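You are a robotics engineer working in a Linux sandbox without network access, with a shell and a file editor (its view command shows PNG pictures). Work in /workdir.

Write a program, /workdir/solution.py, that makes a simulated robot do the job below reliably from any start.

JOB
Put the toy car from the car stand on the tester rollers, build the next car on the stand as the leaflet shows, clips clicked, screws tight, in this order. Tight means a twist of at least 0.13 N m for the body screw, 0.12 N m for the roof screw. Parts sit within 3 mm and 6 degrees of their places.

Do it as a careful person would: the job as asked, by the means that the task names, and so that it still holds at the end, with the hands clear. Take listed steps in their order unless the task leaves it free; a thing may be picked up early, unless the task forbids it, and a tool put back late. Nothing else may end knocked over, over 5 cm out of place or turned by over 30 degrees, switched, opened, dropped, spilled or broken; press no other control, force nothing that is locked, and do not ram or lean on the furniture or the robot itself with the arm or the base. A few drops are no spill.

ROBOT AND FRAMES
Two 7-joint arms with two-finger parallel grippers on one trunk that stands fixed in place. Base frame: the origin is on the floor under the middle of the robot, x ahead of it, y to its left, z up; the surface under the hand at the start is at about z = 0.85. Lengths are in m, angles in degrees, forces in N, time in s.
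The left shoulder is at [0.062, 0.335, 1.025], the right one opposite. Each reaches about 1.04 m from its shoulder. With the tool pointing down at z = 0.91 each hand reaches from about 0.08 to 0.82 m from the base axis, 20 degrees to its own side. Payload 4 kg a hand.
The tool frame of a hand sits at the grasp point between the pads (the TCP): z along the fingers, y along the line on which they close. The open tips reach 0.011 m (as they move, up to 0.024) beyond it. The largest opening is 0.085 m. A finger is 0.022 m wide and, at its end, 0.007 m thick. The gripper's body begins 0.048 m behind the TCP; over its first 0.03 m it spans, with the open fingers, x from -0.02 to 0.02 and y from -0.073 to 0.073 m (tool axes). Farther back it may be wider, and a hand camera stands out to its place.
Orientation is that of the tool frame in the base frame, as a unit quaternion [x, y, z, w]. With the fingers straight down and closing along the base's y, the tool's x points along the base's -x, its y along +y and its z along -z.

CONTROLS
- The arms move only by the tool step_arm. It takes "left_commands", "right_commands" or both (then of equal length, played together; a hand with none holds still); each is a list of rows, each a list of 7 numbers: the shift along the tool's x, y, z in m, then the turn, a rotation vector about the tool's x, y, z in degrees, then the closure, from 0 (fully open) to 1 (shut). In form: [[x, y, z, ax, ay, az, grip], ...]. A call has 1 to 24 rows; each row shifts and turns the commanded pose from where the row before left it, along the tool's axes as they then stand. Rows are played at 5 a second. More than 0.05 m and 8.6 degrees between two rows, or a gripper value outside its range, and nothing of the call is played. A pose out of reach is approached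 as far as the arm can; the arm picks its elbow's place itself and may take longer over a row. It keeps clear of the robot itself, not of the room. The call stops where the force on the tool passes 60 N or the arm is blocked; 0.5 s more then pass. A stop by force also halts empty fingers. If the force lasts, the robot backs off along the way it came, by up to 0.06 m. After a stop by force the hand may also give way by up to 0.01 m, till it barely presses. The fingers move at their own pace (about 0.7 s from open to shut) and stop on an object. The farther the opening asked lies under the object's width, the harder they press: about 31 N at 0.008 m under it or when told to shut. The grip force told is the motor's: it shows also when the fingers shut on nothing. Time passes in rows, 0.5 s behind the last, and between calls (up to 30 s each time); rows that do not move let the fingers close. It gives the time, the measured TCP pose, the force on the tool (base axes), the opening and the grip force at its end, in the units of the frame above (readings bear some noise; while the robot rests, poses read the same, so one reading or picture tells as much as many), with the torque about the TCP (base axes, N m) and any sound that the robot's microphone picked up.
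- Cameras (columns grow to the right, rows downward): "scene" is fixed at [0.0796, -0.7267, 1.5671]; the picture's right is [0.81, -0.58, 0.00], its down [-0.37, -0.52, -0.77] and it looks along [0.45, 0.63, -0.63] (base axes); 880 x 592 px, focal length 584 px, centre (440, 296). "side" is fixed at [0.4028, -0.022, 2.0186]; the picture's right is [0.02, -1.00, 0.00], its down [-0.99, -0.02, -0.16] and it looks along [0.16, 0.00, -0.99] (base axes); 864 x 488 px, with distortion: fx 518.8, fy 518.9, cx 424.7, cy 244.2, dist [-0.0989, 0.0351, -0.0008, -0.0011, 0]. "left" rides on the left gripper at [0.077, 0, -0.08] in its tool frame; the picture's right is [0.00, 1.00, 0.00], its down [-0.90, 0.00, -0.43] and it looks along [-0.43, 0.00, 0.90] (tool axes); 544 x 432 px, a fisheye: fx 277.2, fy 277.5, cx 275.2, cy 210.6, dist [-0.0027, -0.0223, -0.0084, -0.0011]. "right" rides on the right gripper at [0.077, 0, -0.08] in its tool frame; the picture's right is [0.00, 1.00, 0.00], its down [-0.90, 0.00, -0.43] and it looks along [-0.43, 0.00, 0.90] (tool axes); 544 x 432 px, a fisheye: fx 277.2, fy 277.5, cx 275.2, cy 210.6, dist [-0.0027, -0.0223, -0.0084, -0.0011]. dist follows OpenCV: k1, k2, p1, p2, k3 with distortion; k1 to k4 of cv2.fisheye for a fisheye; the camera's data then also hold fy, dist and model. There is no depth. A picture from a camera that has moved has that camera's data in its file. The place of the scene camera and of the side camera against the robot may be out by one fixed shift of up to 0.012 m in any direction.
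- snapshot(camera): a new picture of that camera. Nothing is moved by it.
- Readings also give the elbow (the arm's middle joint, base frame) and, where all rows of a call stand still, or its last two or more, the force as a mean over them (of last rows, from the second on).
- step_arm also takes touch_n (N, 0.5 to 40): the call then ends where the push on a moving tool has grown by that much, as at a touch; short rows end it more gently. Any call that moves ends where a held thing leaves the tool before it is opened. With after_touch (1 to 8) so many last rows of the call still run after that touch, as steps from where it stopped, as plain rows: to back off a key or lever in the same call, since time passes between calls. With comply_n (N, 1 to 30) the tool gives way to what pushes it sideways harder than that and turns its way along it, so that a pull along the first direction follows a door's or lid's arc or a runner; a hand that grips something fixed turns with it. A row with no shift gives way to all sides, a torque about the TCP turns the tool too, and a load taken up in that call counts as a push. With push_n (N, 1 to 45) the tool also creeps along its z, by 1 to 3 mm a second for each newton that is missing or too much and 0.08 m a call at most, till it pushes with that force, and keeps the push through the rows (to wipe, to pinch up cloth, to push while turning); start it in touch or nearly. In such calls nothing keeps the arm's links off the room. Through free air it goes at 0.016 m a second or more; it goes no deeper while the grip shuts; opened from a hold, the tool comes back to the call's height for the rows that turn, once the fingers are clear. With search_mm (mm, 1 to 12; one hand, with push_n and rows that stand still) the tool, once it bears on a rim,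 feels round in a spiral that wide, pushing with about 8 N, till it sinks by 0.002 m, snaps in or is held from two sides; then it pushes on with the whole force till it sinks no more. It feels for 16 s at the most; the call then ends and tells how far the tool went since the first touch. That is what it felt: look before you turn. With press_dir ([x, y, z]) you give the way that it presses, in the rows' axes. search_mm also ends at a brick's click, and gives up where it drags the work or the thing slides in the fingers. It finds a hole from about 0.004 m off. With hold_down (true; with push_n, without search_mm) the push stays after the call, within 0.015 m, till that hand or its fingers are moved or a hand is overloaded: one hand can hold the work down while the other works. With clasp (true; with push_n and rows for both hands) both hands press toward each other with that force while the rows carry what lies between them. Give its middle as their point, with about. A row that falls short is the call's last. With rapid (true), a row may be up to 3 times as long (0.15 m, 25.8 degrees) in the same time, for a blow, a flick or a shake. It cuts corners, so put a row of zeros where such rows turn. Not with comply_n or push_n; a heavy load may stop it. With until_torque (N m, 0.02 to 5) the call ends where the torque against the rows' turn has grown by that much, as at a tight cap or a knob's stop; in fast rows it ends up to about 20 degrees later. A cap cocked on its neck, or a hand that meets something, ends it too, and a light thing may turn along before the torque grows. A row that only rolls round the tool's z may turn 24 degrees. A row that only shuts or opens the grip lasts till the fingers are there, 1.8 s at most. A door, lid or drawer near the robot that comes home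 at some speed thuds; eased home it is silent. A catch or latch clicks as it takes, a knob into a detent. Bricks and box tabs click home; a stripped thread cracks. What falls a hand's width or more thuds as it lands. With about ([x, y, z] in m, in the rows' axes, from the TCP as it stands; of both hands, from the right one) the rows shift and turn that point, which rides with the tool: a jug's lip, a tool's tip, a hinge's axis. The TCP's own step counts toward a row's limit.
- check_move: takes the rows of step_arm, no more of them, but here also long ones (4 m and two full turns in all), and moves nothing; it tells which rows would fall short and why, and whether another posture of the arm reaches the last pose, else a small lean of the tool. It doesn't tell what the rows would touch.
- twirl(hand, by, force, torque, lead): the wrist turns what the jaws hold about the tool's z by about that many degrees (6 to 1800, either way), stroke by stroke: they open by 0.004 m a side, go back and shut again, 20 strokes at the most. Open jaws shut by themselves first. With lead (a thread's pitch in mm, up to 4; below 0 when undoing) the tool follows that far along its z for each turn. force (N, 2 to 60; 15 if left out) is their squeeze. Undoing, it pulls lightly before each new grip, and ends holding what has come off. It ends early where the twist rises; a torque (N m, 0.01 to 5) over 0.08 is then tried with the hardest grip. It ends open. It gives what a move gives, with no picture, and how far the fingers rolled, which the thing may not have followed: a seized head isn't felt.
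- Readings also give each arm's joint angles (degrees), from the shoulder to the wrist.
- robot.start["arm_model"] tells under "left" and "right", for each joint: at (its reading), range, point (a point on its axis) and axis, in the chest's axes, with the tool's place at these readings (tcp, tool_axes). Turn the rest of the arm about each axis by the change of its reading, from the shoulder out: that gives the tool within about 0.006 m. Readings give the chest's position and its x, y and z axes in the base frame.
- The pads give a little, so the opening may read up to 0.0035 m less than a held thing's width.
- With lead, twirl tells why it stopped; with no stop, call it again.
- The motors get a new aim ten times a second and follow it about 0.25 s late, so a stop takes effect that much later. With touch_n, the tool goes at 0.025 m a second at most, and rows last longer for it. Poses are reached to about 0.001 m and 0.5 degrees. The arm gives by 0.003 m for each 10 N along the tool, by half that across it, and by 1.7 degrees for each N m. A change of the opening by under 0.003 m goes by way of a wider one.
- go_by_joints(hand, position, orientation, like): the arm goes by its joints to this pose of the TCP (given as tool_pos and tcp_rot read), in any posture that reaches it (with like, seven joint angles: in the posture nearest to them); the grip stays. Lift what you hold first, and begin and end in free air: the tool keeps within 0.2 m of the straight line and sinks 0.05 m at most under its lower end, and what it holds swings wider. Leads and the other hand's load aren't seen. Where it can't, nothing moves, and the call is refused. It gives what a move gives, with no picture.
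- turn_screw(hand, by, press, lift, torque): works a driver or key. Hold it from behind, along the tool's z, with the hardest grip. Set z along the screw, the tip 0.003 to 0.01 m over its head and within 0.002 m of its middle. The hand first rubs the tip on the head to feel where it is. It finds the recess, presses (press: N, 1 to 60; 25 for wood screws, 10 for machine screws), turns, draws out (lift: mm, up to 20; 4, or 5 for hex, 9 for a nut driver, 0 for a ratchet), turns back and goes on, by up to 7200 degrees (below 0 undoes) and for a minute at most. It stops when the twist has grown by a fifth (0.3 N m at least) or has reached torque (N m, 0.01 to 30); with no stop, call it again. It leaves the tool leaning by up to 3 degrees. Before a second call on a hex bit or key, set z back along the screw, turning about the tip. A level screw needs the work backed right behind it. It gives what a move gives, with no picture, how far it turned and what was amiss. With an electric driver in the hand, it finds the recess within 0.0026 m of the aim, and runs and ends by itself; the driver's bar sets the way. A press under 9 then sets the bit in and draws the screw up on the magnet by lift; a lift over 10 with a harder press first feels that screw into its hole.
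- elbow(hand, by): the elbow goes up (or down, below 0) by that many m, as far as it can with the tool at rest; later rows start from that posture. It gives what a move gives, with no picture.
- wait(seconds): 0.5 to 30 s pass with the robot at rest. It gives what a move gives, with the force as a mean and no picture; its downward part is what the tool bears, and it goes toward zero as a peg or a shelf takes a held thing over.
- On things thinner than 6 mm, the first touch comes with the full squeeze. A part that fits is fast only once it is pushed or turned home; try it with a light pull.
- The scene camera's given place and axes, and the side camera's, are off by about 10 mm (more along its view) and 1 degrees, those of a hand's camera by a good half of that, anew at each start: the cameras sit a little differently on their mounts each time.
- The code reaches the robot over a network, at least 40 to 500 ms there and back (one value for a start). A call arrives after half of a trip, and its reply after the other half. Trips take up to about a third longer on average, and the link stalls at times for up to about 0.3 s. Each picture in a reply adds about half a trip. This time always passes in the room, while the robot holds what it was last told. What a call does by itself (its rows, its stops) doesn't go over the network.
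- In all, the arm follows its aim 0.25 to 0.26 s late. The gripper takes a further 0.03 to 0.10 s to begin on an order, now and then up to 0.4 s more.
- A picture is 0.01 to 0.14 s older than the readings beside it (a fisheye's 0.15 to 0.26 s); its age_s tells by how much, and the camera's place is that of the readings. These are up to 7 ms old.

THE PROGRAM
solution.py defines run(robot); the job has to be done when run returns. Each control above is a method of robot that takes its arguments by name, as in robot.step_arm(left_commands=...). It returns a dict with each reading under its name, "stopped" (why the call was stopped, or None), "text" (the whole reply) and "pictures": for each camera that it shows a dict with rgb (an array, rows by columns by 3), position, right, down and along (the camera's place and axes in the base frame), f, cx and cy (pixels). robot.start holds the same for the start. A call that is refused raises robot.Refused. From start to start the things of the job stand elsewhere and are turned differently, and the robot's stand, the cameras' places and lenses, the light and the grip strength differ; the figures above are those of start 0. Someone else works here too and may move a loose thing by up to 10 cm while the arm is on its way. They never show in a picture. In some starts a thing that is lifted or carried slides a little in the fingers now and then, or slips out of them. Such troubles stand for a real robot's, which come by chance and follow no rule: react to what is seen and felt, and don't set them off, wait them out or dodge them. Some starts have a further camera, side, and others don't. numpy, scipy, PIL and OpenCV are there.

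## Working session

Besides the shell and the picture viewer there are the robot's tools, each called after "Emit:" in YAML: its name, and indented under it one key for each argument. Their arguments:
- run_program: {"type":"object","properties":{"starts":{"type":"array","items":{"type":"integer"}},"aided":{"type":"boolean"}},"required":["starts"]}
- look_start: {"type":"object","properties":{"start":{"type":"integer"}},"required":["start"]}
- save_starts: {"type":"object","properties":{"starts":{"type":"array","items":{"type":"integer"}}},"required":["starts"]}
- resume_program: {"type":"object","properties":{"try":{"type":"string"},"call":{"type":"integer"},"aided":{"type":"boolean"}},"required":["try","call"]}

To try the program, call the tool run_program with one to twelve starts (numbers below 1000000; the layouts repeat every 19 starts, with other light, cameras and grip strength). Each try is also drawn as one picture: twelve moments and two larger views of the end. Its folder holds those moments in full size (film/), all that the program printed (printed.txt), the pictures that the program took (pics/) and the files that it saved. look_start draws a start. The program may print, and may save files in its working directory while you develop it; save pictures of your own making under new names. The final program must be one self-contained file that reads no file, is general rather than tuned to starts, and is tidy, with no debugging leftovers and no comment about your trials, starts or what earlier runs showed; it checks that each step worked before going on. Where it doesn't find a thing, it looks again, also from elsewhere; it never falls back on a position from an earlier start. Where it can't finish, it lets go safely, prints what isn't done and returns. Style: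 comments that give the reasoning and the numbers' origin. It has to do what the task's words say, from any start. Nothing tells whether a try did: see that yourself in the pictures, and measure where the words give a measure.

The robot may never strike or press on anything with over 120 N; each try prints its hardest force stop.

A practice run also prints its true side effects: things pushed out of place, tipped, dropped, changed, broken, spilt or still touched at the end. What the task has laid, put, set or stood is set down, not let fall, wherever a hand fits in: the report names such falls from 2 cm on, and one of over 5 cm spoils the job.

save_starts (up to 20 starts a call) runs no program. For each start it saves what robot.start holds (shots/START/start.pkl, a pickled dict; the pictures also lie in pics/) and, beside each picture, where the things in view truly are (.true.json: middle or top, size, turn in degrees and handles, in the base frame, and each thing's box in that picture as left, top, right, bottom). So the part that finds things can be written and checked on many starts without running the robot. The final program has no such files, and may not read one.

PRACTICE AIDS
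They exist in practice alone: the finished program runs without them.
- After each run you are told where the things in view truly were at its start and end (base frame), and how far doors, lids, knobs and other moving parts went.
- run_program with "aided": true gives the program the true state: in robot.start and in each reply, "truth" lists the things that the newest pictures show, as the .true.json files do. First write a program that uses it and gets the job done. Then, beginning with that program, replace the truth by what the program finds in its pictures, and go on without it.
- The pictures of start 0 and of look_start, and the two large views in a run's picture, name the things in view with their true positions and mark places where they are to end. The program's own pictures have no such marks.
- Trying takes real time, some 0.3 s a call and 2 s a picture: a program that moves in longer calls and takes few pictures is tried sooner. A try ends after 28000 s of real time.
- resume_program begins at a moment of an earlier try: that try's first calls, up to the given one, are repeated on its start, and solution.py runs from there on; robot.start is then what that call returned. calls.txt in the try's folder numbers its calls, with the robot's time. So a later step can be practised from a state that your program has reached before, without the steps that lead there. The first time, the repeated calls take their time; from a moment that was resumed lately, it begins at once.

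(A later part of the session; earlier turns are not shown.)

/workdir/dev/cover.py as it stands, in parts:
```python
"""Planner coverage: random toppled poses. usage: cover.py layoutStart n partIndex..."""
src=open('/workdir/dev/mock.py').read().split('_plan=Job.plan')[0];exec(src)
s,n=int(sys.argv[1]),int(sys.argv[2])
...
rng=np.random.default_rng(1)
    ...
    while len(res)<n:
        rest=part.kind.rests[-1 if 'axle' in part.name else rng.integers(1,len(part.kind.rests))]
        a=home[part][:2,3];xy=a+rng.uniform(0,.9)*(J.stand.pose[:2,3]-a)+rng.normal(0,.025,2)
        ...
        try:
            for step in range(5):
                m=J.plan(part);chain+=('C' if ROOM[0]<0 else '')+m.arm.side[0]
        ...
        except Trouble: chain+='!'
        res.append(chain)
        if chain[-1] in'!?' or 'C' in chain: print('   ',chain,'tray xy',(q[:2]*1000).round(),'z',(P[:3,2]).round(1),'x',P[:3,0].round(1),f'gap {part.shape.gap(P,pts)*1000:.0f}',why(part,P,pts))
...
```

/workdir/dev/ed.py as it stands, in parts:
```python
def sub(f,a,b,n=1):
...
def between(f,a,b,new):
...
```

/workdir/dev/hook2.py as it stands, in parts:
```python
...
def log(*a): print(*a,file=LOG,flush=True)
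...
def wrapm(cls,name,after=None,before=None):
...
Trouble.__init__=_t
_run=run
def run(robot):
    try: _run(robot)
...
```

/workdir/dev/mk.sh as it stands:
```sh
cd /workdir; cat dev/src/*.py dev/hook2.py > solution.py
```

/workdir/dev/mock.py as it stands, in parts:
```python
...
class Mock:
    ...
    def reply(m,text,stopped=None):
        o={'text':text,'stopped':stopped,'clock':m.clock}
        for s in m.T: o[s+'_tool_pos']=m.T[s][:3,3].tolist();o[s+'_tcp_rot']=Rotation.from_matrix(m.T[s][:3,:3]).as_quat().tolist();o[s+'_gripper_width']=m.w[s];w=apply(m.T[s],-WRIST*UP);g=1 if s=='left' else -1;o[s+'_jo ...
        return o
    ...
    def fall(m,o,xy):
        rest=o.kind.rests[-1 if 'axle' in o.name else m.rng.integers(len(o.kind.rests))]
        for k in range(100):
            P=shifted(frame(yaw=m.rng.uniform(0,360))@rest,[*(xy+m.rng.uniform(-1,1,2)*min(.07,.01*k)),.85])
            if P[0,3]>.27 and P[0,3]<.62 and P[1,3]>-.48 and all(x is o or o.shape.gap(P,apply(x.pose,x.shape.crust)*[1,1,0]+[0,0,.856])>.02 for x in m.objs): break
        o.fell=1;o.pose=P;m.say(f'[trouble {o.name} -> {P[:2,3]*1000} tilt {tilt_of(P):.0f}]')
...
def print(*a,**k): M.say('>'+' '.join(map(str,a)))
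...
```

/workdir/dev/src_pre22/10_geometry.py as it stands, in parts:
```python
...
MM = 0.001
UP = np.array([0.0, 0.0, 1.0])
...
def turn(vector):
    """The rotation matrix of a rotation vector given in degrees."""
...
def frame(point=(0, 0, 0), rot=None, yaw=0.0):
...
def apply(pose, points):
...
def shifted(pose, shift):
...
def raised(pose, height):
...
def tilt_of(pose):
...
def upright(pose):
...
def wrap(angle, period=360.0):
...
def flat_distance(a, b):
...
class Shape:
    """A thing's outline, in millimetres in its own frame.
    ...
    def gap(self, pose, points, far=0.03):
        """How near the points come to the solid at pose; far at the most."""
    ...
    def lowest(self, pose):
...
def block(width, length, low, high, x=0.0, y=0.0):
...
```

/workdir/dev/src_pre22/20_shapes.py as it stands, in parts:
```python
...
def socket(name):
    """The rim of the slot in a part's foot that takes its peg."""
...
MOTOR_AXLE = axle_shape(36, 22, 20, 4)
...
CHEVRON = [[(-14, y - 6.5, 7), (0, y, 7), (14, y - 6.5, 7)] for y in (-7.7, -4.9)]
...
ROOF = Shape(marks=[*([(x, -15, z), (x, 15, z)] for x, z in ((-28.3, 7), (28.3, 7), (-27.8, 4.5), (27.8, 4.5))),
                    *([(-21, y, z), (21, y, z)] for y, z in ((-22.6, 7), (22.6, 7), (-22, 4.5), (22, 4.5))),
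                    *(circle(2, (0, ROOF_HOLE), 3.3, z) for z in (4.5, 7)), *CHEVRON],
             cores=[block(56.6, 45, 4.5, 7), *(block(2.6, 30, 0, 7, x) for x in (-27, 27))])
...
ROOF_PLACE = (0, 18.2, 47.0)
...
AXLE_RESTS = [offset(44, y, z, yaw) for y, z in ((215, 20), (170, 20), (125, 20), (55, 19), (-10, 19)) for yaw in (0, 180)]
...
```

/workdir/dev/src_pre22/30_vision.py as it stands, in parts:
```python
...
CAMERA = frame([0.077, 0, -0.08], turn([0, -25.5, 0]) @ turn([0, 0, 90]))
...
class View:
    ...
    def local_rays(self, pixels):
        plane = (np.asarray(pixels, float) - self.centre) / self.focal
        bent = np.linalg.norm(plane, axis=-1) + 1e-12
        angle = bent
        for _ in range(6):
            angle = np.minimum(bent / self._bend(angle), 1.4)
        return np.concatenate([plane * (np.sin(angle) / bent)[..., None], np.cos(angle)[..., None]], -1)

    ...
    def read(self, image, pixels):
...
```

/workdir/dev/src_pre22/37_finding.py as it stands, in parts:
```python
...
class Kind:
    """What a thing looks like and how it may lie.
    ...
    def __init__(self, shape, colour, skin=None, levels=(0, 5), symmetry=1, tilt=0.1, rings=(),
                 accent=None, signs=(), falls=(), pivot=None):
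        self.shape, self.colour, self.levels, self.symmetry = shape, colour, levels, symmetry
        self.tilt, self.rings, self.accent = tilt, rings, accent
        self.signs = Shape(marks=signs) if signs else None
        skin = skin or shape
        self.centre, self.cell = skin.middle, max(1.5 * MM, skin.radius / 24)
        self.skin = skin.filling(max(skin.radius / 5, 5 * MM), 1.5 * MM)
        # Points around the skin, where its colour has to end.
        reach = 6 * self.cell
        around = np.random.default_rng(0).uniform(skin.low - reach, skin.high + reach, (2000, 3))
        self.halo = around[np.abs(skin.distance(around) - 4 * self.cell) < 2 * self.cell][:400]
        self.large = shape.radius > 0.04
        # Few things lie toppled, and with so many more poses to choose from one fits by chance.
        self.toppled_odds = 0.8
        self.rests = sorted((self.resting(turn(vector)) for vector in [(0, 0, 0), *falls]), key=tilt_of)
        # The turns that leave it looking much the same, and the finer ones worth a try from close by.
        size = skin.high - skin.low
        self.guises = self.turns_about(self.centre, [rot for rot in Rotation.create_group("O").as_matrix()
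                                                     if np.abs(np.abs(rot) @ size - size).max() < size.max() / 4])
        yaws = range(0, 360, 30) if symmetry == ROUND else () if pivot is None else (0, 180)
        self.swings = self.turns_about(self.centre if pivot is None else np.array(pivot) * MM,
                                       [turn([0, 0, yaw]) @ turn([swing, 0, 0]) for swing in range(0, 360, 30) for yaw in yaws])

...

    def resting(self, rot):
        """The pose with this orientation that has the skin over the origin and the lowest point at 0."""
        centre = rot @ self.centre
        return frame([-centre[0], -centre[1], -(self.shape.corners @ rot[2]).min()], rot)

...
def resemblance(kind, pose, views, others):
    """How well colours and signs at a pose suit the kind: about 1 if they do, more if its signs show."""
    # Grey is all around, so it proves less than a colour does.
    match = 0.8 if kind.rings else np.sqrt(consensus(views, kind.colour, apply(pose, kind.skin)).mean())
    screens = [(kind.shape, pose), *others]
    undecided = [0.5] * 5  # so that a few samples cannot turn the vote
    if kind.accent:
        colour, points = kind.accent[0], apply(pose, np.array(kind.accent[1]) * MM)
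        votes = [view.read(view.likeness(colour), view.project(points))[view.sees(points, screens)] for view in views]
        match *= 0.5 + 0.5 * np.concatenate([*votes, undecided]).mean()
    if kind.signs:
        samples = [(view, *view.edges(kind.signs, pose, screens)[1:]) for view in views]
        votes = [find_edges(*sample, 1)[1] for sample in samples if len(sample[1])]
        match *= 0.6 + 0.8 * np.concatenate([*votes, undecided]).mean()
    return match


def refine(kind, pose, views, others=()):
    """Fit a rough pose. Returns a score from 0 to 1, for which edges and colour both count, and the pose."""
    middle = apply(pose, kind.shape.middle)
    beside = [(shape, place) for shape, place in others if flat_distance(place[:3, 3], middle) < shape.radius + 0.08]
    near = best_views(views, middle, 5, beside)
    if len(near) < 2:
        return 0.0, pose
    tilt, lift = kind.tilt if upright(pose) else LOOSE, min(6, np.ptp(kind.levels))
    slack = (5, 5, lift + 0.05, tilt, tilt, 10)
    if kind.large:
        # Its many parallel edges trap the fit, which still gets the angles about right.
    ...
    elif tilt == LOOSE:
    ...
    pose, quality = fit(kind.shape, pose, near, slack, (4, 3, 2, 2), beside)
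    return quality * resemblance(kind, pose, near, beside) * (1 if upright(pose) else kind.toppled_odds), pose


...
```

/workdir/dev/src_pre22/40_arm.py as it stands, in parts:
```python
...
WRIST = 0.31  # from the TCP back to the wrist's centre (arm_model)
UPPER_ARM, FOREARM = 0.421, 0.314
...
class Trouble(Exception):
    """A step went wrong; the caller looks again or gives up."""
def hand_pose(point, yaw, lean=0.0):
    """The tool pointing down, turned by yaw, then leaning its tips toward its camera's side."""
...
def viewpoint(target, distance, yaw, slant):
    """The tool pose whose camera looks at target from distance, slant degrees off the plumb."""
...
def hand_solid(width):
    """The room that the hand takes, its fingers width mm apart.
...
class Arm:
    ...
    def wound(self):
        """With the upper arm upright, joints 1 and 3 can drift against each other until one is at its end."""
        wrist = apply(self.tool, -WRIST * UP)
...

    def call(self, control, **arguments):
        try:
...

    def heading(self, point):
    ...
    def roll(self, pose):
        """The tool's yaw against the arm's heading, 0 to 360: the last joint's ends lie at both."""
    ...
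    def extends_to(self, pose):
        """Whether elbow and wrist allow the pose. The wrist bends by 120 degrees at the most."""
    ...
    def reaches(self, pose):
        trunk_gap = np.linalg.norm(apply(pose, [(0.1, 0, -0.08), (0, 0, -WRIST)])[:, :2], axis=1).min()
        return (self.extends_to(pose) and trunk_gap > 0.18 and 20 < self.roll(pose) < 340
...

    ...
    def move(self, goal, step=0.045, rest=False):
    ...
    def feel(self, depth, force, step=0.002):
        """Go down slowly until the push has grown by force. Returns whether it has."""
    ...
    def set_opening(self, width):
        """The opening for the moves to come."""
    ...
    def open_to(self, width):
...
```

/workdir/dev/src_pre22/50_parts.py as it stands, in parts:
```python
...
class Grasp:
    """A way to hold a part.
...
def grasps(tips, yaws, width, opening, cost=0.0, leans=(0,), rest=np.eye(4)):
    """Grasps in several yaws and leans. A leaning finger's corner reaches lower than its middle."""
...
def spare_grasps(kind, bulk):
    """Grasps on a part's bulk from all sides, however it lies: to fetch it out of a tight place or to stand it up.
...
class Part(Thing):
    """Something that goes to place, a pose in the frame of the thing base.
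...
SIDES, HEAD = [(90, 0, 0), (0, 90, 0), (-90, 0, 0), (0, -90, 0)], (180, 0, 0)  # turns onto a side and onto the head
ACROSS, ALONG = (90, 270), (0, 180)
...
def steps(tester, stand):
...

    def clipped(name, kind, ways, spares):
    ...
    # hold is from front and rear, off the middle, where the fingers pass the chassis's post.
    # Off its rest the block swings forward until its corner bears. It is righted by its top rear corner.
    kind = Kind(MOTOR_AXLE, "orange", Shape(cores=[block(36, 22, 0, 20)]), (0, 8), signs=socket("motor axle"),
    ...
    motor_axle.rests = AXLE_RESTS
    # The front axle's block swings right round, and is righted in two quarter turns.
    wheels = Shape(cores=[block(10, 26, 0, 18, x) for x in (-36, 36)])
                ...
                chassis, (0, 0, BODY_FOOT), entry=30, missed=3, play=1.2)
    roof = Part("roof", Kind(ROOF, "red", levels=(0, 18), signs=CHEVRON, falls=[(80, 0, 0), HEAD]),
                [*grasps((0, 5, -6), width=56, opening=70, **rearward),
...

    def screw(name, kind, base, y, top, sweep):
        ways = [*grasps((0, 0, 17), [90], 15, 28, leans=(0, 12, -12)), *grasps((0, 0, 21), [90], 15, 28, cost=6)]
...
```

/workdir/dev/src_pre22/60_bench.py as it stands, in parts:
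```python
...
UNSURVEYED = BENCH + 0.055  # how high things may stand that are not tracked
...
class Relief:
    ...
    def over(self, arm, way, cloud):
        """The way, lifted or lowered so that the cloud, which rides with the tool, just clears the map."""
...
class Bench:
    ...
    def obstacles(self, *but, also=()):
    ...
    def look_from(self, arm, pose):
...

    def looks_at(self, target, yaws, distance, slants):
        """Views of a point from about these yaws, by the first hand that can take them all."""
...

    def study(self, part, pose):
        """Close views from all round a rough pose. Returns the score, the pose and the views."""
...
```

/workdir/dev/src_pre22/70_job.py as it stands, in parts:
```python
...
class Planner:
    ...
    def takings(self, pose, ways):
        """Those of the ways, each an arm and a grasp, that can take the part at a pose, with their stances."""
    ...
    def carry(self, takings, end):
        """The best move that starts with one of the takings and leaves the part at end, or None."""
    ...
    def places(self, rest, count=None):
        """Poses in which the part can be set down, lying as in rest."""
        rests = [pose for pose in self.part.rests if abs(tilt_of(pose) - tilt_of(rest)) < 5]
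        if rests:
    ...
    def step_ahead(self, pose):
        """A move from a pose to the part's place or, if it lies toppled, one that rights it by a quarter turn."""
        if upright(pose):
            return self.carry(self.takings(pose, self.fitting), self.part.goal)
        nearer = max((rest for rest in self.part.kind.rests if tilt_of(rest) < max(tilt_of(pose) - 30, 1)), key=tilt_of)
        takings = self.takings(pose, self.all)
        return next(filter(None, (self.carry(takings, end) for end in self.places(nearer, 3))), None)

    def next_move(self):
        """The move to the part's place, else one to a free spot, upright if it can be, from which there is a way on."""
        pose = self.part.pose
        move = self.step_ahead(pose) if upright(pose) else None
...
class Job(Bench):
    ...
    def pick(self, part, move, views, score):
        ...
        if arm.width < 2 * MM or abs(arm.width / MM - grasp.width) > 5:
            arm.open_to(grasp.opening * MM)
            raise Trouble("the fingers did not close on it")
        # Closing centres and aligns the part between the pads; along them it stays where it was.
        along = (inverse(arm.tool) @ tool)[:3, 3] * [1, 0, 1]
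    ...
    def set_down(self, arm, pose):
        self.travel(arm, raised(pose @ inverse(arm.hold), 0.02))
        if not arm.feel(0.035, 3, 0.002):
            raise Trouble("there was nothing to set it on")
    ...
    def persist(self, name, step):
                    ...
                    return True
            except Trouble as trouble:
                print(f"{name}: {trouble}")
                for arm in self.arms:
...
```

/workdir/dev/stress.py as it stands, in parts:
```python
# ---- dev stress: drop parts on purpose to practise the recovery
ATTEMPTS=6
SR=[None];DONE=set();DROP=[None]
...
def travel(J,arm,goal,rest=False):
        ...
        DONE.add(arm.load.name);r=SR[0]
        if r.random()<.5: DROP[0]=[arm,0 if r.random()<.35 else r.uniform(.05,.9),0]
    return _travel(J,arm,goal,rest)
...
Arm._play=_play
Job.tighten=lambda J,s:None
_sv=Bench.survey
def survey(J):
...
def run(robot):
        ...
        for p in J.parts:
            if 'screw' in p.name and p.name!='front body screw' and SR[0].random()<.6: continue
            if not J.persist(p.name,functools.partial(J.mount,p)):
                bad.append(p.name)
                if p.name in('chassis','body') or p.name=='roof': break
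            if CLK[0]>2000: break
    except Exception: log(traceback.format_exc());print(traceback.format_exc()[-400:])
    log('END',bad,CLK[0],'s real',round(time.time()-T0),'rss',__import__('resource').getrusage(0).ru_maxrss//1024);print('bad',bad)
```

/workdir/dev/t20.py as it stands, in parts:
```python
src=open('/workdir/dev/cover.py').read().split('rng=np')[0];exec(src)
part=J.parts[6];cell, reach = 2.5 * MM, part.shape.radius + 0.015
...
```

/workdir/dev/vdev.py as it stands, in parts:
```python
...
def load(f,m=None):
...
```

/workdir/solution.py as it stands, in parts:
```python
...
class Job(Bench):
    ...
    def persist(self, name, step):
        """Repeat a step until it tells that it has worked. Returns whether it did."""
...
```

```bash
cd /workdir && python3 - <<'E'
exec(open('dev/ed.py').read())
# motor
between('50_parts.py','    # Off its rest the block swings forward until','    # The front axle\'s block swings right round',
'''    # Off its rest the block swings round the axle until a corner bears. It is righted step by step: a spare
    # grasp comes in at an angle to the block's top, as deep as the wheels allow, or by a face clear of them.
    kind = Kind(MOTOR_AXLE, "orange", Shape(cores=[block(36, 22, 0, 20)]), (0, 8), signs=socket("motor axle"),
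                falls=[(swing, 0, 0) for swing in (98, 176, -143, -90)], pivot=(0, 4, 4))
    on_its_face, on_its_back, on_its_head = (frame(rot=turn([angle, 0, 0])) for angle in (90, -90, 180))
    motor_axle = clipped("motor axle", kind,
                         [*grasps((17, 0, 6), ALONG, 22, 31), *grasps((-17, 0, 6), ALONG, 22, 31),
                          *grasps((0, 0, 14.5), ACROSS, 36, 42, cost=12, leans=(0, 12, -12))],
                         [*(Grasp((0, y, z), yaw, way * angle, 36, 41, cost) for yaw, way in ((270, -1), (90, 1))
                            for y, z, angle, cost in ((11, 12.1, 41, 14), (-3.8, 12.2, -43, 14), (-6.2, 10, -82, 17))),
                          *grasps((0, -10, -2), ALONG, 20, 30, 14, (0, 20, 35), on_its_face),
                          *grasps((0, 0, -7), ALONG, 22, 30, 14, (0, 20), on_its_head)])
    motor_axle.rests = [pose @ lying for lying in (np.eye(4), shifted(on_its_back, (0, -0.01, 0.011)))
                        for pose in AXLE_RESTS]
''')
between('50_parts.py','    roof = Part("roof", Kind(ROOF','    def screw(',
'''    kind = Kind(ROOF, "red", levels=(0, 18), signs=CHEVRON, falls=[(80, 0, 0), HEAD])
    roof = Part("roof", kind,
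                [*grasps((0, 5, -6), width=56, opening=70, **rearward),
                 *grasps((0, 7.8, -2.9), [270], 56, 70, cost=-3, leans=(45, 52)),
                 *grasps((0, 0, 1.5), ACROSS, 56, 70, cost=3)],
                body, ROOF_PLACE, spare_grasps(kind, ROOF), entry=7, missed=2.3, clips=True)

''')
sub('70_job.py','''if abs(tilt_of(pose) - tilt_of(rest)) < 5]''','''if pose[2, :3] @ rest[2, :3] > 0.995]''')
between('70_job.py','        nearer = max(','    def next_move',
'''        takings = self.takings(pose, self.all)
        ends = (end for rest in self.part.kind.rests if takings and tilt_of(rest) < max(tilt_of(pose) - 30, 1)
                for end in self.places(rest, 3))
        return next(filter(None, (self.carry(takings, end) for end in ends)), None)

''')
sub('70_job.py','one that rights it by a quarter turn.','one that brings it nearer to upright.')
# arm
between('40_arm.py','        """With the upper arm upright, joints','    def call(',
'''        """With the upper arm upright, joints 1 and 3 can drift against each other; the wrist can flip over."""
        joints, wrist = self.reply[self.side + "_joint angles"], apply(self.tool, -WRIST * UP)
        return abs(joints[0] + self.sign * self.heading(wrist)) > 70 or abs(wrap(joints[4])) > 100

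''')
sub('40_arm.py','''        trunk_gap = np.linalg.norm(apply(pose, [(0.1, 0, -0.08), (0, 0, -WRIST)])[:, :2], axis=1).min()''',
'''        camera_wrist_and_elbow = apply(pose, [(0.1, 0, -0.08), (0, 0, -WRIST), (0, 0, -WRIST - FOREARM)])
        trunk_gap = np.linalg.norm(camera_wrist_and_elbow[:, :2], axis=1).min()''')
E
grep -h "^#" runs/020_*/log.txt | grep -o 'J \[.*' | sed 's/J \[//; s/\].*//' | awk '{a=$5<0?-$5:$5; b=int(a/20)*20; h[b]++} END{for(k in h) print k,h[k]}' | sort -n
```

```text
0 2760
20 820
40 262
60 8
80 8
```

```bash
cd /workdir && python3 - <<'E'
exec(open('dev/ed.py').read())
sub('37_finding.py','''        self.toppled_odds = 0.8
''','''        self.toppled_odds = 0.8
        self.refuted = []  # poses at which the fingers did not find it
''')
sub('37_finding.py','''    def resting(self, rot):''','''    def odds(self, pose):
        """How likely a pose is before any picture is looked at."""
        refuted = any(np.linalg.norm(apply(pose, self.centre) - apply(other, self.centre)) < 5 * MM
                      and pose[:3, 2] @ other[:3, 2] > 0.9 for other in self.refuted)
        return (1 if upright(pose) else self.toppled_odds) * (0.75 if refuted else 1)

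    def resting(self, rot):''')
sub('37_finding.py','(1 if upright(pose) else kind.toppled_odds), pose','kind.odds(pose), pose')
sub('37_finding.py','match = 0.8 if kind.rings','match = 0.76 if kind.rings')
sub('70_job.py','''            arm.open_to(grasp.opening * MM)
            raise Trouble("the fingers did not close on it")''','''            arm.open_to(grasp.opening * MM)
            part.kind.refuted.append(move.start)
            raise Trouble("the fingers did not close on it")''')
sub('70_job.py','if not arm.feel(0.035, 3, 0.002):','if not arm.feel(0.045, 3, 0.002):')
between('60_bench.py','    def looks_at(','    def study(',
'''    def viewpoints(self, arm, target, yaws, distance, slants):
        """A hand's poses for looking at a point from about these yaws, and what their makeshifts cost."""
        points, hand = self.obstacles(), hand_solid(60)
        # If need be the hand turns far aside, stays farther off, or leans in from the other side.
        options = sorted((rank + abs(aside) / 40 + 10 * (stretch - 1), aside, slant, stretch)
                         for rank, slant in [*enumerate(slants), (4, -5), (4.5, -20)]
                         for aside in range(-150, 151, 30) for stretch in (1, 1.4))
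        poses, makeshift = [], 0.0
        for yaw in yaws:
            for cost, aside, slant, stretch in options:
                pose = viewpoint(target, distance * stretch, yaw + aside + 180 * (slant < 0), slant)
                pose = raised(pose, max(0.0, UNSURVEYED + 0.005 - hand.lowest(pose)))
                apart = all(flat_distance((pose @ CAMERA)[:3, 3], (other @ CAMERA)[:3, 3]) > 0.2 * distance for other in poses)
                if apart and arm.reaches(pose) and hand.gap(pose, points) > 0.012:
                    poses.append(pose)
                    makeshift += max(cost - 3.5, 0)
                    break
            else:
                makeshift += 20
        return makeshift, poses

    def looks_at(self, target, yaws, distance, slants):
        """Views of a point from about these yaws, by the hand that can best take them."""
        # The left hand fits most parts, so it looks wherever it could also pick.
        arms = self.arms if self.left.extends_to(hand_pose(target + 0.06 * UP, 0)) else self.arms[::-1]
        _, poses, arm = min(((*self.viewpoints(arm, target, yaws, distance, slants), arm) for arm in arms), key=first)
        arm.set_opening(0.06)
        poses.sort(key=arm.roll)
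        if poses and abs(arm.roll(poses[-1]) - arm.roll(arm.aim)) < abs(arm.roll(poses[0]) - arm.roll(arm.aim)):
            poses.reverse()
        return [self.look_from(arm, pose) for pose in poses]

''')
sub('70_job.py','''            except Trouble as trouble:
                print(f"{name}: {trouble}")''','''            except (Trouble, ValueError, cv2.error) as trouble:  # a picture with nothing in it can trip the arithmetic
                print(f"{name}: {trouble}")''')
s=open('dev/mock.py').read()
s=s.replace("rest=o.kind.rests[-1 if 'axle' in o.name else m.rng.integers(len(o.kind.rests))]","rest=o.kind.rests[-1 if 'front axle' in o.name else m.rng.integers(2*('axle' in o.name),len(o.kind.rests))]")
s=s.replace("o[s+'_joint angles']=[-g*np.degrees(np.arctan2(w[1]-.335*g,w[0]-.062))]*7","o[s+'_joint angles']=[-g*np.degrees(np.arctan2(w[1]-.335*g,w[0]-.062))]+[0]*6")
open('dev/mock.py','w').write(s)
s=open('dev/cover.py').read()
s=s.replace("rest=part.kind.rests[-1 if 'axle' in part.name else rng.integers(1,len(part.kind.rests))]","rest=part.kind.rests[-1 if 'front axle' in part.name else rng.integers(1+(part.name in('motor axle','roof')),len(part.kind.rests))]")
s=s.replace("res.append(chain)","chain=f'{tilt_of(P):.0f}'+chain;res.append(chain)").replace("range(5)","range(6)")
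open('dev/cover.py','w').write(s)
E
(python3 dev/mock.py 19 20 21 22 23 24 25 27 28 > /tmp/a.txt 2>&1 &  python3 dev/mock.py 29 30 31 32 33 34 35 36 37 > /tmp/b.txt 2>&1; wait); cat /tmp/a.txt /tmp/b.txt | cut -c1-600
```

```text
== 19 clock 1039 calls 317 cpu 49: horn:l g4 c8 0s | ballast ring:r g0 c1 relay->[ 406. -259.] t0 5s | left seat:r g3 c2 relay->[ 396. -259.] t0 1s | >all done
== 20 clock 941 calls 284 cpu 35: >all done
== 21 clock 947 calls 285 cpu 35: horn:l g6 c17 0s | >all done
== 22 clock 956 calls 288 cpu 37: chassis:l g5 c10 0s | >all done
== 23 clock 990 calls 299 cpu 41: horn:l g6 c22 0s | left seat:r g3 c1 relay->[ 346. -199.] t0 2s | >all done
== 24 clock 952 calls 287 cpu 37: ballast ring:l g1 c18 1s | >all done
== 25 clock 944 calls 284 cpu 33: horn:l g4 c8 0s | >all done
== 27 clock 1015 calls 310 cpu 40: rear body screw:l g22 c19 relay->[536. 254.] t90 2s | rear body screw:l g7 c14 relay->[536. 251.] t0 1s | >all done
== 28 clock 996 calls 300 cpu 38: motor axle:l g5 c16 0s | left seat:r g3 c1 relay->[ 396. -309.] t0 3s | left seat:l g4 c9 0s | dashboard:r g4 c4 0s | >all done
== 29 clock 946 calls 285 cpu 39: >all done
== 30 clock 964 calls 295 cpu 44: horn:l g4 c10 0s | ballast ring:l g1 c18 1s | right seat:r g3 c0 relay->[ 356. -159.] t0 2s | roof:l g4 c11 0s | >all done
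== 31 clock 950 calls 287 cpu 34: motor axle:l g5 c16 0s | horn:l g4 c12 0s | dashboard:r g4 c3 0s | >all done
== 32 clock 954 calls 287 cpu 37: horn:l g4 c12 0s | >all done
== 33 clock 979 calls 297 cpu 37: chassis:l g5 c9 0s | horn:l g4 c15 0s | dashboard:r g3 c4 relay->[ 406. -199.] t0 2s | >all done
== 34 clock 1000 calls 304 cpu 39: right seat:r g7 c8 relay->[ 346. -309.] t0 2s | right seat:l g4 c8 0s | >all done
== 35 clock 1028 calls 312 cpu 43: horn:r g11 c24 relay->[ 346. -309.] t0 3s | right seat:r g3 c1 relay->[ 346. -309.] t0 1s | right seat:l g4 c8 0s | dashboard:r g4 c9 0s | >all done
== 36 clock 945 calls 286 cpu 35: horn:l g6 c20 0s | ballast ring:l g1 c18 1s | >all done
== 37 clock 1006 calls 306 cpu 36: right seat:r g3 c1 relay->[ 346. -309.] t0 2s | right seat:l g4 c8 0s | >all done
```

```bash
cd /workdir && (timeout 550 python3 dev/cover.py 20 24 2 > /tmp/a.txt 2>&1 &  timeout 550 python3 dev/cover.py 22 10 12 3 4 6 8 > /tmp/b.txt 2>&1; wait); cat /tmp/a.txt /tmp/b.txt | cut -c1-260
```

```text
    143Crlll tray xy [129. 139.] z [ 0.6 -0.  -0.8] x [-0. -1.  0.] gap 9 g23:L41 lr -1 | g24:L37 lr -1 | g22:L37 lr -1 | g25:L41 lr -6
    176! tray xy [127. 308.] z [ 0.1  0.  -1. ] x [-0.2  1.   0. ] gap 1 g25:L20 lr -6 | g24:L4 l -7 | g22:L4 l -7 | g23:L20 l -7
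    143Clll tray xy [150. 247.] z [-0.2 -0.6 -0.8] x [-0.9  0.4  0. ] gap 12 g15:L61 lr -0 | g23:L41 l -13 | g24:L37 l -13 | g22:L37 l -13
    98! tray xy [141. 288.] z [ 0.3  1.  -0.1] x [-1.   0.3  0. ] gap 3 g16:L8 l -7 | g17:L21 l -7 | g18:L36 l -7 | g10:L57 l -19
    143Clll tray xy [144.  80.] z [-0.4  0.4 -0.8] x [0.7 0.7 0. ] gap 13 g15:L61 lr -2 | g25:L41 r -39 | g23:L41 - -7 | g24:L37 - -13
    98! tray xy [169. 252.] z [-0.   1.  -0.1] x [-1. -0.  0.] gap 13 g16:L8 l -6 | g17:L21 l -7 | g18:L36 lr -8 | g10:L57 l -16
    143! tray xy [28. 90.] z [-0.1 -0.6 -0.8] x [-1.   0.1  0. ] gap 4 g23:L41 lr -4 | g22:L37 l -6 | g15:L61 r -7 | g25:L41 - -5
motor axle 0s 98lll 98lll 143rll 176llll 98lll 143Crlll 98lll 176llll 143llll 176llll 98lll 176! 98lll 143Clll 98! 98lll 98ll 143Clll 98! 143lll 143llll 176llll 143! 143rlll
    180! tray xy [166. 313.] z [-0. -0. -1.] x [ 0.8 -0.6  0. ] gap 23 g53:L45 lr -17 | g54:L60 lr -18 | g48:L45 l -20 | g47:L30 l -20
roof 2s 180llll 180llll 180llll 180lll 180llll 180llll 180llll 180lll 180! 180lll
    180Crlll tray xy [153. 261.] z [-0.  0. -1.] x [-0.8 -0.6  0. ] gap 3 g10:L35 lr 0 | g9:L20 lr -1 | g8:L0 l -5 | g7:L55 l -14
    180Crlll tray xy [137. 263.] z [-0.  0. -1.] x [-1.  -0.2  0. ] gap 1 g10:L35 lr -0 | g9:L20 lr -2 | g7:L55 r -4 | g8:L0 l -4
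    180! tray xy [169. 270.] z [-0.  0. -1.] x [-0.8 -0.6  0. ] gap 7 g8:L0 l -6 | g9:L20 lr -6 | g10:L35 lr -6 | g7:L55 l -13
    180! tray xy [172. 283.] z [ 0. -0. -1.] x [0.7 0.7 0. ] gap 1 g9:L20 lr -6 | g10:L35 lr -6 | g8:L0 l -6 | g7:L55 l -13
front axle 0s 180Crlll 180rll 180Crlll 180llll 180llll 180lll 180! 180llll 180! 180lll
horn 2s 180rll 90lll 180lrl 90lrl 90rll 90lrl 90lll 90ll 90ll 90lrl
    90! tray xy [172. 322.] z [ 0.4 -0.9  0. ] x [ 0. -0. -1.] gap 15 g67:L0 l -14 | g57:L0 l -14 | g62:L0 l -14 | g52:L0 l -14
    132! tray xy [177. 312.] z [ 0.2 -0.7 -0.7] x [1.  0.3 0. ] gap 7 g117:L0 l -7 | g127:L0 l -7 | g112:L0 l -7 | g122:L0 l -7
left seat 1s 90rl 90lll 90lll 132lll 90ll 90! 90rl 132! 90rll 90rl
    90! tray xy [181. 326.] z [-0.9  0.5  0. ] x [0.5 0.9 0. ] gap 17 g57:L0 l -15 | g67:L0 l -15 | g11:L30 l -15 | g49:L30 lr -17
dashboard 3s 90lrl 90rll 180lrll 90lll 90! 90rll 90lll 90lrl 90rll 90lrl
```

```bash
cd /workdir && python3 - <<'E'
import re,glob,collections
D=collections.defaultdict(list)
for f in sorted(glob.glob('runs/02[01]_*/log.txt')):
    for l in open(f):
        if 'FIND tray' in l: break
        m=re.match(r'\s+FIND (.*?) \(.*?\) (.*)',l)
        if m:
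            s=re.findall(r'(\d\.\d\d) \[',m[2]);D[m[1]].append('/'.join(x[2:] for x in s[:3 if 'body screw' in m[1] or 'seat' in m[1] else 2]))
for k,v in D.items(): print(k,' '.join(sorted(v)))
E
cat dev/st.py; sed -n 1,60p dev/vdev.py
```

```text
tester 48 49 49 51 51 52 53 54
driver 26 29 30 33 33 33 34 37
old car 52 53 55 56 57 58 58 59
motor axle 53 56 57 59 62 63 63 64
horn 73 75 76 77 78 78 81 84
left seat 58/27 64 65 66 67/66 68 68/64 68/65 70 70 71/58 71/70 72 72/68 74/70 74/72
dashboard 54 54 55 55 59 64 66 66
body 52 55 57 57 60 61 62 65
front body screw 33/24/22 73 73 74 74/74 75 76/73 77 77 77 78 78/73 78/75 78/77 80/77 81/78
roof 74 75 76 76 77 79 80 81
chassis 41 48 50 50 50 53 53 54
front axle 52 54 54 55 56 57 58 58
ballast ring 62 63 74 74/46 76 78 79 84
roof screw 66 67 68 70 72 74 77 84
"""helpers: studies of a part in a run. studies(run,name) -> list of (views, line)"""
exec(open('/workdir/dev/vdev.py').read())
import re
cv2.setNumThreads(1)
NAMES={'old car':'toy car','ballast ring':'ballast weight','horn':'horn unit','left seat':'bucket seat','right seat':'bucket seat','body':'body shell','roof':'roof panel','front body screw':'body screw','rear body screw':'body screw'}
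def ld(run,n):
    d=pickle.load(open(f'/workdir/runs/{run}/v{n:04d}.pkl','rb'));v=View(d['pic'],d['pose'][0],d['width'],d['mount']);v.d=d;v.n=n;return v
def studies(run,name):
    out=[];snaps=[]
    for l in open(f'/workdir/runs/{run}/log.txt'):
        m=re.match(r'#(\d+) snap',l)
        if m: snaps.append(int(m.group(1)))
        if l.startswith(f'  STUDY {name} '):
            n=int(re.search(r' n(\d)',l).group(1))
            if n: out.append((snaps[-n:],l.strip()))
    return out
def truth(v,name,near=None):
    t=v.d['truth'];t=t['things'] if isinstance(t,dict) else t
    xs=[x for x in t if x['name']==NAMES.get(name,name)]
    return xs and (min(xs,key=lambda x:np.linalg.norm(np.array(x['centre'])-near)) if near is not None else xs[0])
def crop(v,p,r=.05,size=300,gam=.7):
    c=v.project(np.array([p]))[0];h=int(277*r/np.linalg.norm(v.eye-p))
    im=cv2.getRectSubPix(np.ascontiguousarray(v.rgb[:,:,::-1]),(2*h,2*h),tuple(map(float,c)));im=(255*(im/255.)**gam).astype(np.uint8)
    im=cv2.resize(im,(size,size),interpolation=cv2.INTER_CUBIC);cv2.putText(im,str(v.n),(3,14),0,.5,(0,0,255),1);return im
def setup(v):
    t,d,s=fixtures();P=steps(t,s);T={x.name:x for x in [t,d,s,*P]}
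    for k,(p,f) in v.d['state'].items(): T[k].pose,T[k].fixed=p,f
    return T
def others(T,name): return [(x.shape,x.pose) for k,x in T.items() if k not in(name,'stand') and x.pose is not None]
import glob,pickle,sys,os
_src=''.join(open(f).read() for f in sorted(glob.glob('/workdir/dev/src/*.py')))
exec(compile(_src,'src','exec'))
np.set_printoptions(suppress=True,precision=2,linewidth=170)
def mnt(t,r): return frame(CAMERA[:3,:3].T@np.array(t)/1000,turn(r))
M0={'left':mnt([-9.48,.07,4.45],[-.41,-.29,-.66]),'right':mnt([-.45,.67,11.9],[-.33,-.37,.34])}
M10={'left':mnt([4.75,5.5,-1.0],[-.21,-.17,.3])}
M4={'left':mnt([-5.1,.6,12],[-.04,-.68,.2]),'right':mnt([-4.5,-1.95,-1],[.2,.18,-.15])}
def load(f,m=None):
    d=pickle.load(open('/workdir/runs/'+f+'.pkl','rb'));return View(d['pic'],d['pose'][0],d.get('width') or 0.085,m if m is not None else d['mount'])
def draw(v,items,sc=5,pad=15,gam=0.7,size=None,others=()):
    px=np.vstack([v.project(apply(p,s.corners)) for s,p in items])
    lo=np.maximum(px.min(0)-pad,0).astype(int);hi=np.minimum(px.max(0)+pad,v.size).astype(int)
    if (hi-lo<4).any(): return np.zeros((10,10,3),np.uint8)
    if size: sc=size/max(hi-lo)
    im=(255*(v.rgb[lo[1]:hi[1],lo[0]:hi[0],::-1]/255.)**gam).astype(np.uint8)
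    im=cv2.resize(im,None,fx=sc,fy=sc,interpolation=cv2.INTER_CUBIC)
    for s,p in items:
        for q in v.edges(s,p,[*others,*[i for i in items if i[0] is not s]])[1]:
            cv2.circle(im,tuple(np.round(((q-lo+.5)*sc-.5)*8).astype(int)),8,(255,0,255),-1,cv2.LINE_AA,3)
    return im
def sheet(ims,cols,out='/workdir/dev/a.png'):
    H=max(i.shape[0] for i in ims);W=max(i.shape[1] for i in ims)
    ims=[np.pad(i,((0,H-i.shape[0]),(0,W-i.shape[1]),(0,0))) for i in ims]
    while len(ims)%cols: ims.append(np.zeros_like(ims[0]))
    cv2.imwrite(out,np.vstack([np.hstack(ims[i:i+cols]) for i in range(0,len(ims),cols)]))
def pp(T): return f'{T[:3,3]*1000} yaw {yaw_of(T):.2f} tilt {tilt_of(T):.2f}'
def loadrun(run,side=None):
    out=[]
    for f in sorted(glob.glob(f'/workdir/runs/{run}/v*.pkl')):
        d=pickle.load(open(f,'rb'))
        if side and d['side']!=side: continue
        v=View(d['pic'],d['pose'][0],d['width'],d['mount']);v.side=d['side'];v.truth=d['truth'];v.file=f;out.append(v)
    return out
def pm(M): return f'{CAMERA[:3,:3]@M[:3,3]*1000} {turn_vector(M[:3,:3])}'
def survey(s):
    run='013' if s<27 else '017'
    MM_=pickle.load(open('/workdir/dev/mounts.pkl','rb'));vs=loadrun(f'{run}_start{s}')
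    for v in vs: v.mount(MM_[s,v.side])
    return vs
def truths(vs):
    out={}
    for v in vs:
        t=v.truth
        if not t: continue
        for x in (t['things'] if isinstance(t,dict) else t):
            c=x.get('centre',x.get('top'));out[x['name'],tuple(c)]=x
    res={}
    for (n,c),x in out.items():
        res.setdefault(n,[]).append(frame([c[0],c[1],x['foot_top_z'][0] if 'foot_top_z' in x else c[2]],yaw=x.get('yaw',0)))
    return res
def nearest(vs,T,n=6,shape=None):
    c=T[:3,3]+[0,0,0.01];ok=[v for v in vs if v.sees(c)[0]]
    return sorted(ok,key=lambda v:np.linalg.norm(v.eye-c))[:n]
```

```bash
cd /workdir && python3 - <<'E'
s=open('dev/stress.py').read()
s=s.replace("ATTEMPTS=6","ATTEMPTS=8").replace("if r.random()<.5: DROP[0]","if r.random()<(.6 if 'axle' in arm.load.name else .3): DROP[0]").replace("Job.tighten=lambda J,s:None\n","")
s=s.replace("            if 'screw' in p.name and p.name!='front body screw' and SR[0].random()<.6: continue\n","")
s=s.replace("            if CLK[0]>2000: break\n","            if CLK[0]>2300: break\n        else: J.persist('centring',J.straighten)\n")
open('dev/stress.py','w').write(s)
s=open('dev/hook2.py').read()
s=s.replace("_run=run\n","""wrapm(Job,'let_go',before=lambda J,A:isinstance(sys.exc_info()[1],Trouble) or log('  ERROR',traceback.format_exc()))
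_run=run
""")
open('dev/hook2.py','w').write(s)
E
cat dev/src/*.py dev/hook2.py dev/stress.py > solution.py && python3 -c "import solution" && rm -f log.txt && cp -r dev/src dev/src_022 && df -h /workdir | tail -1
```

```text
/dev/vda        252G  5.4G   76G   7% /
```

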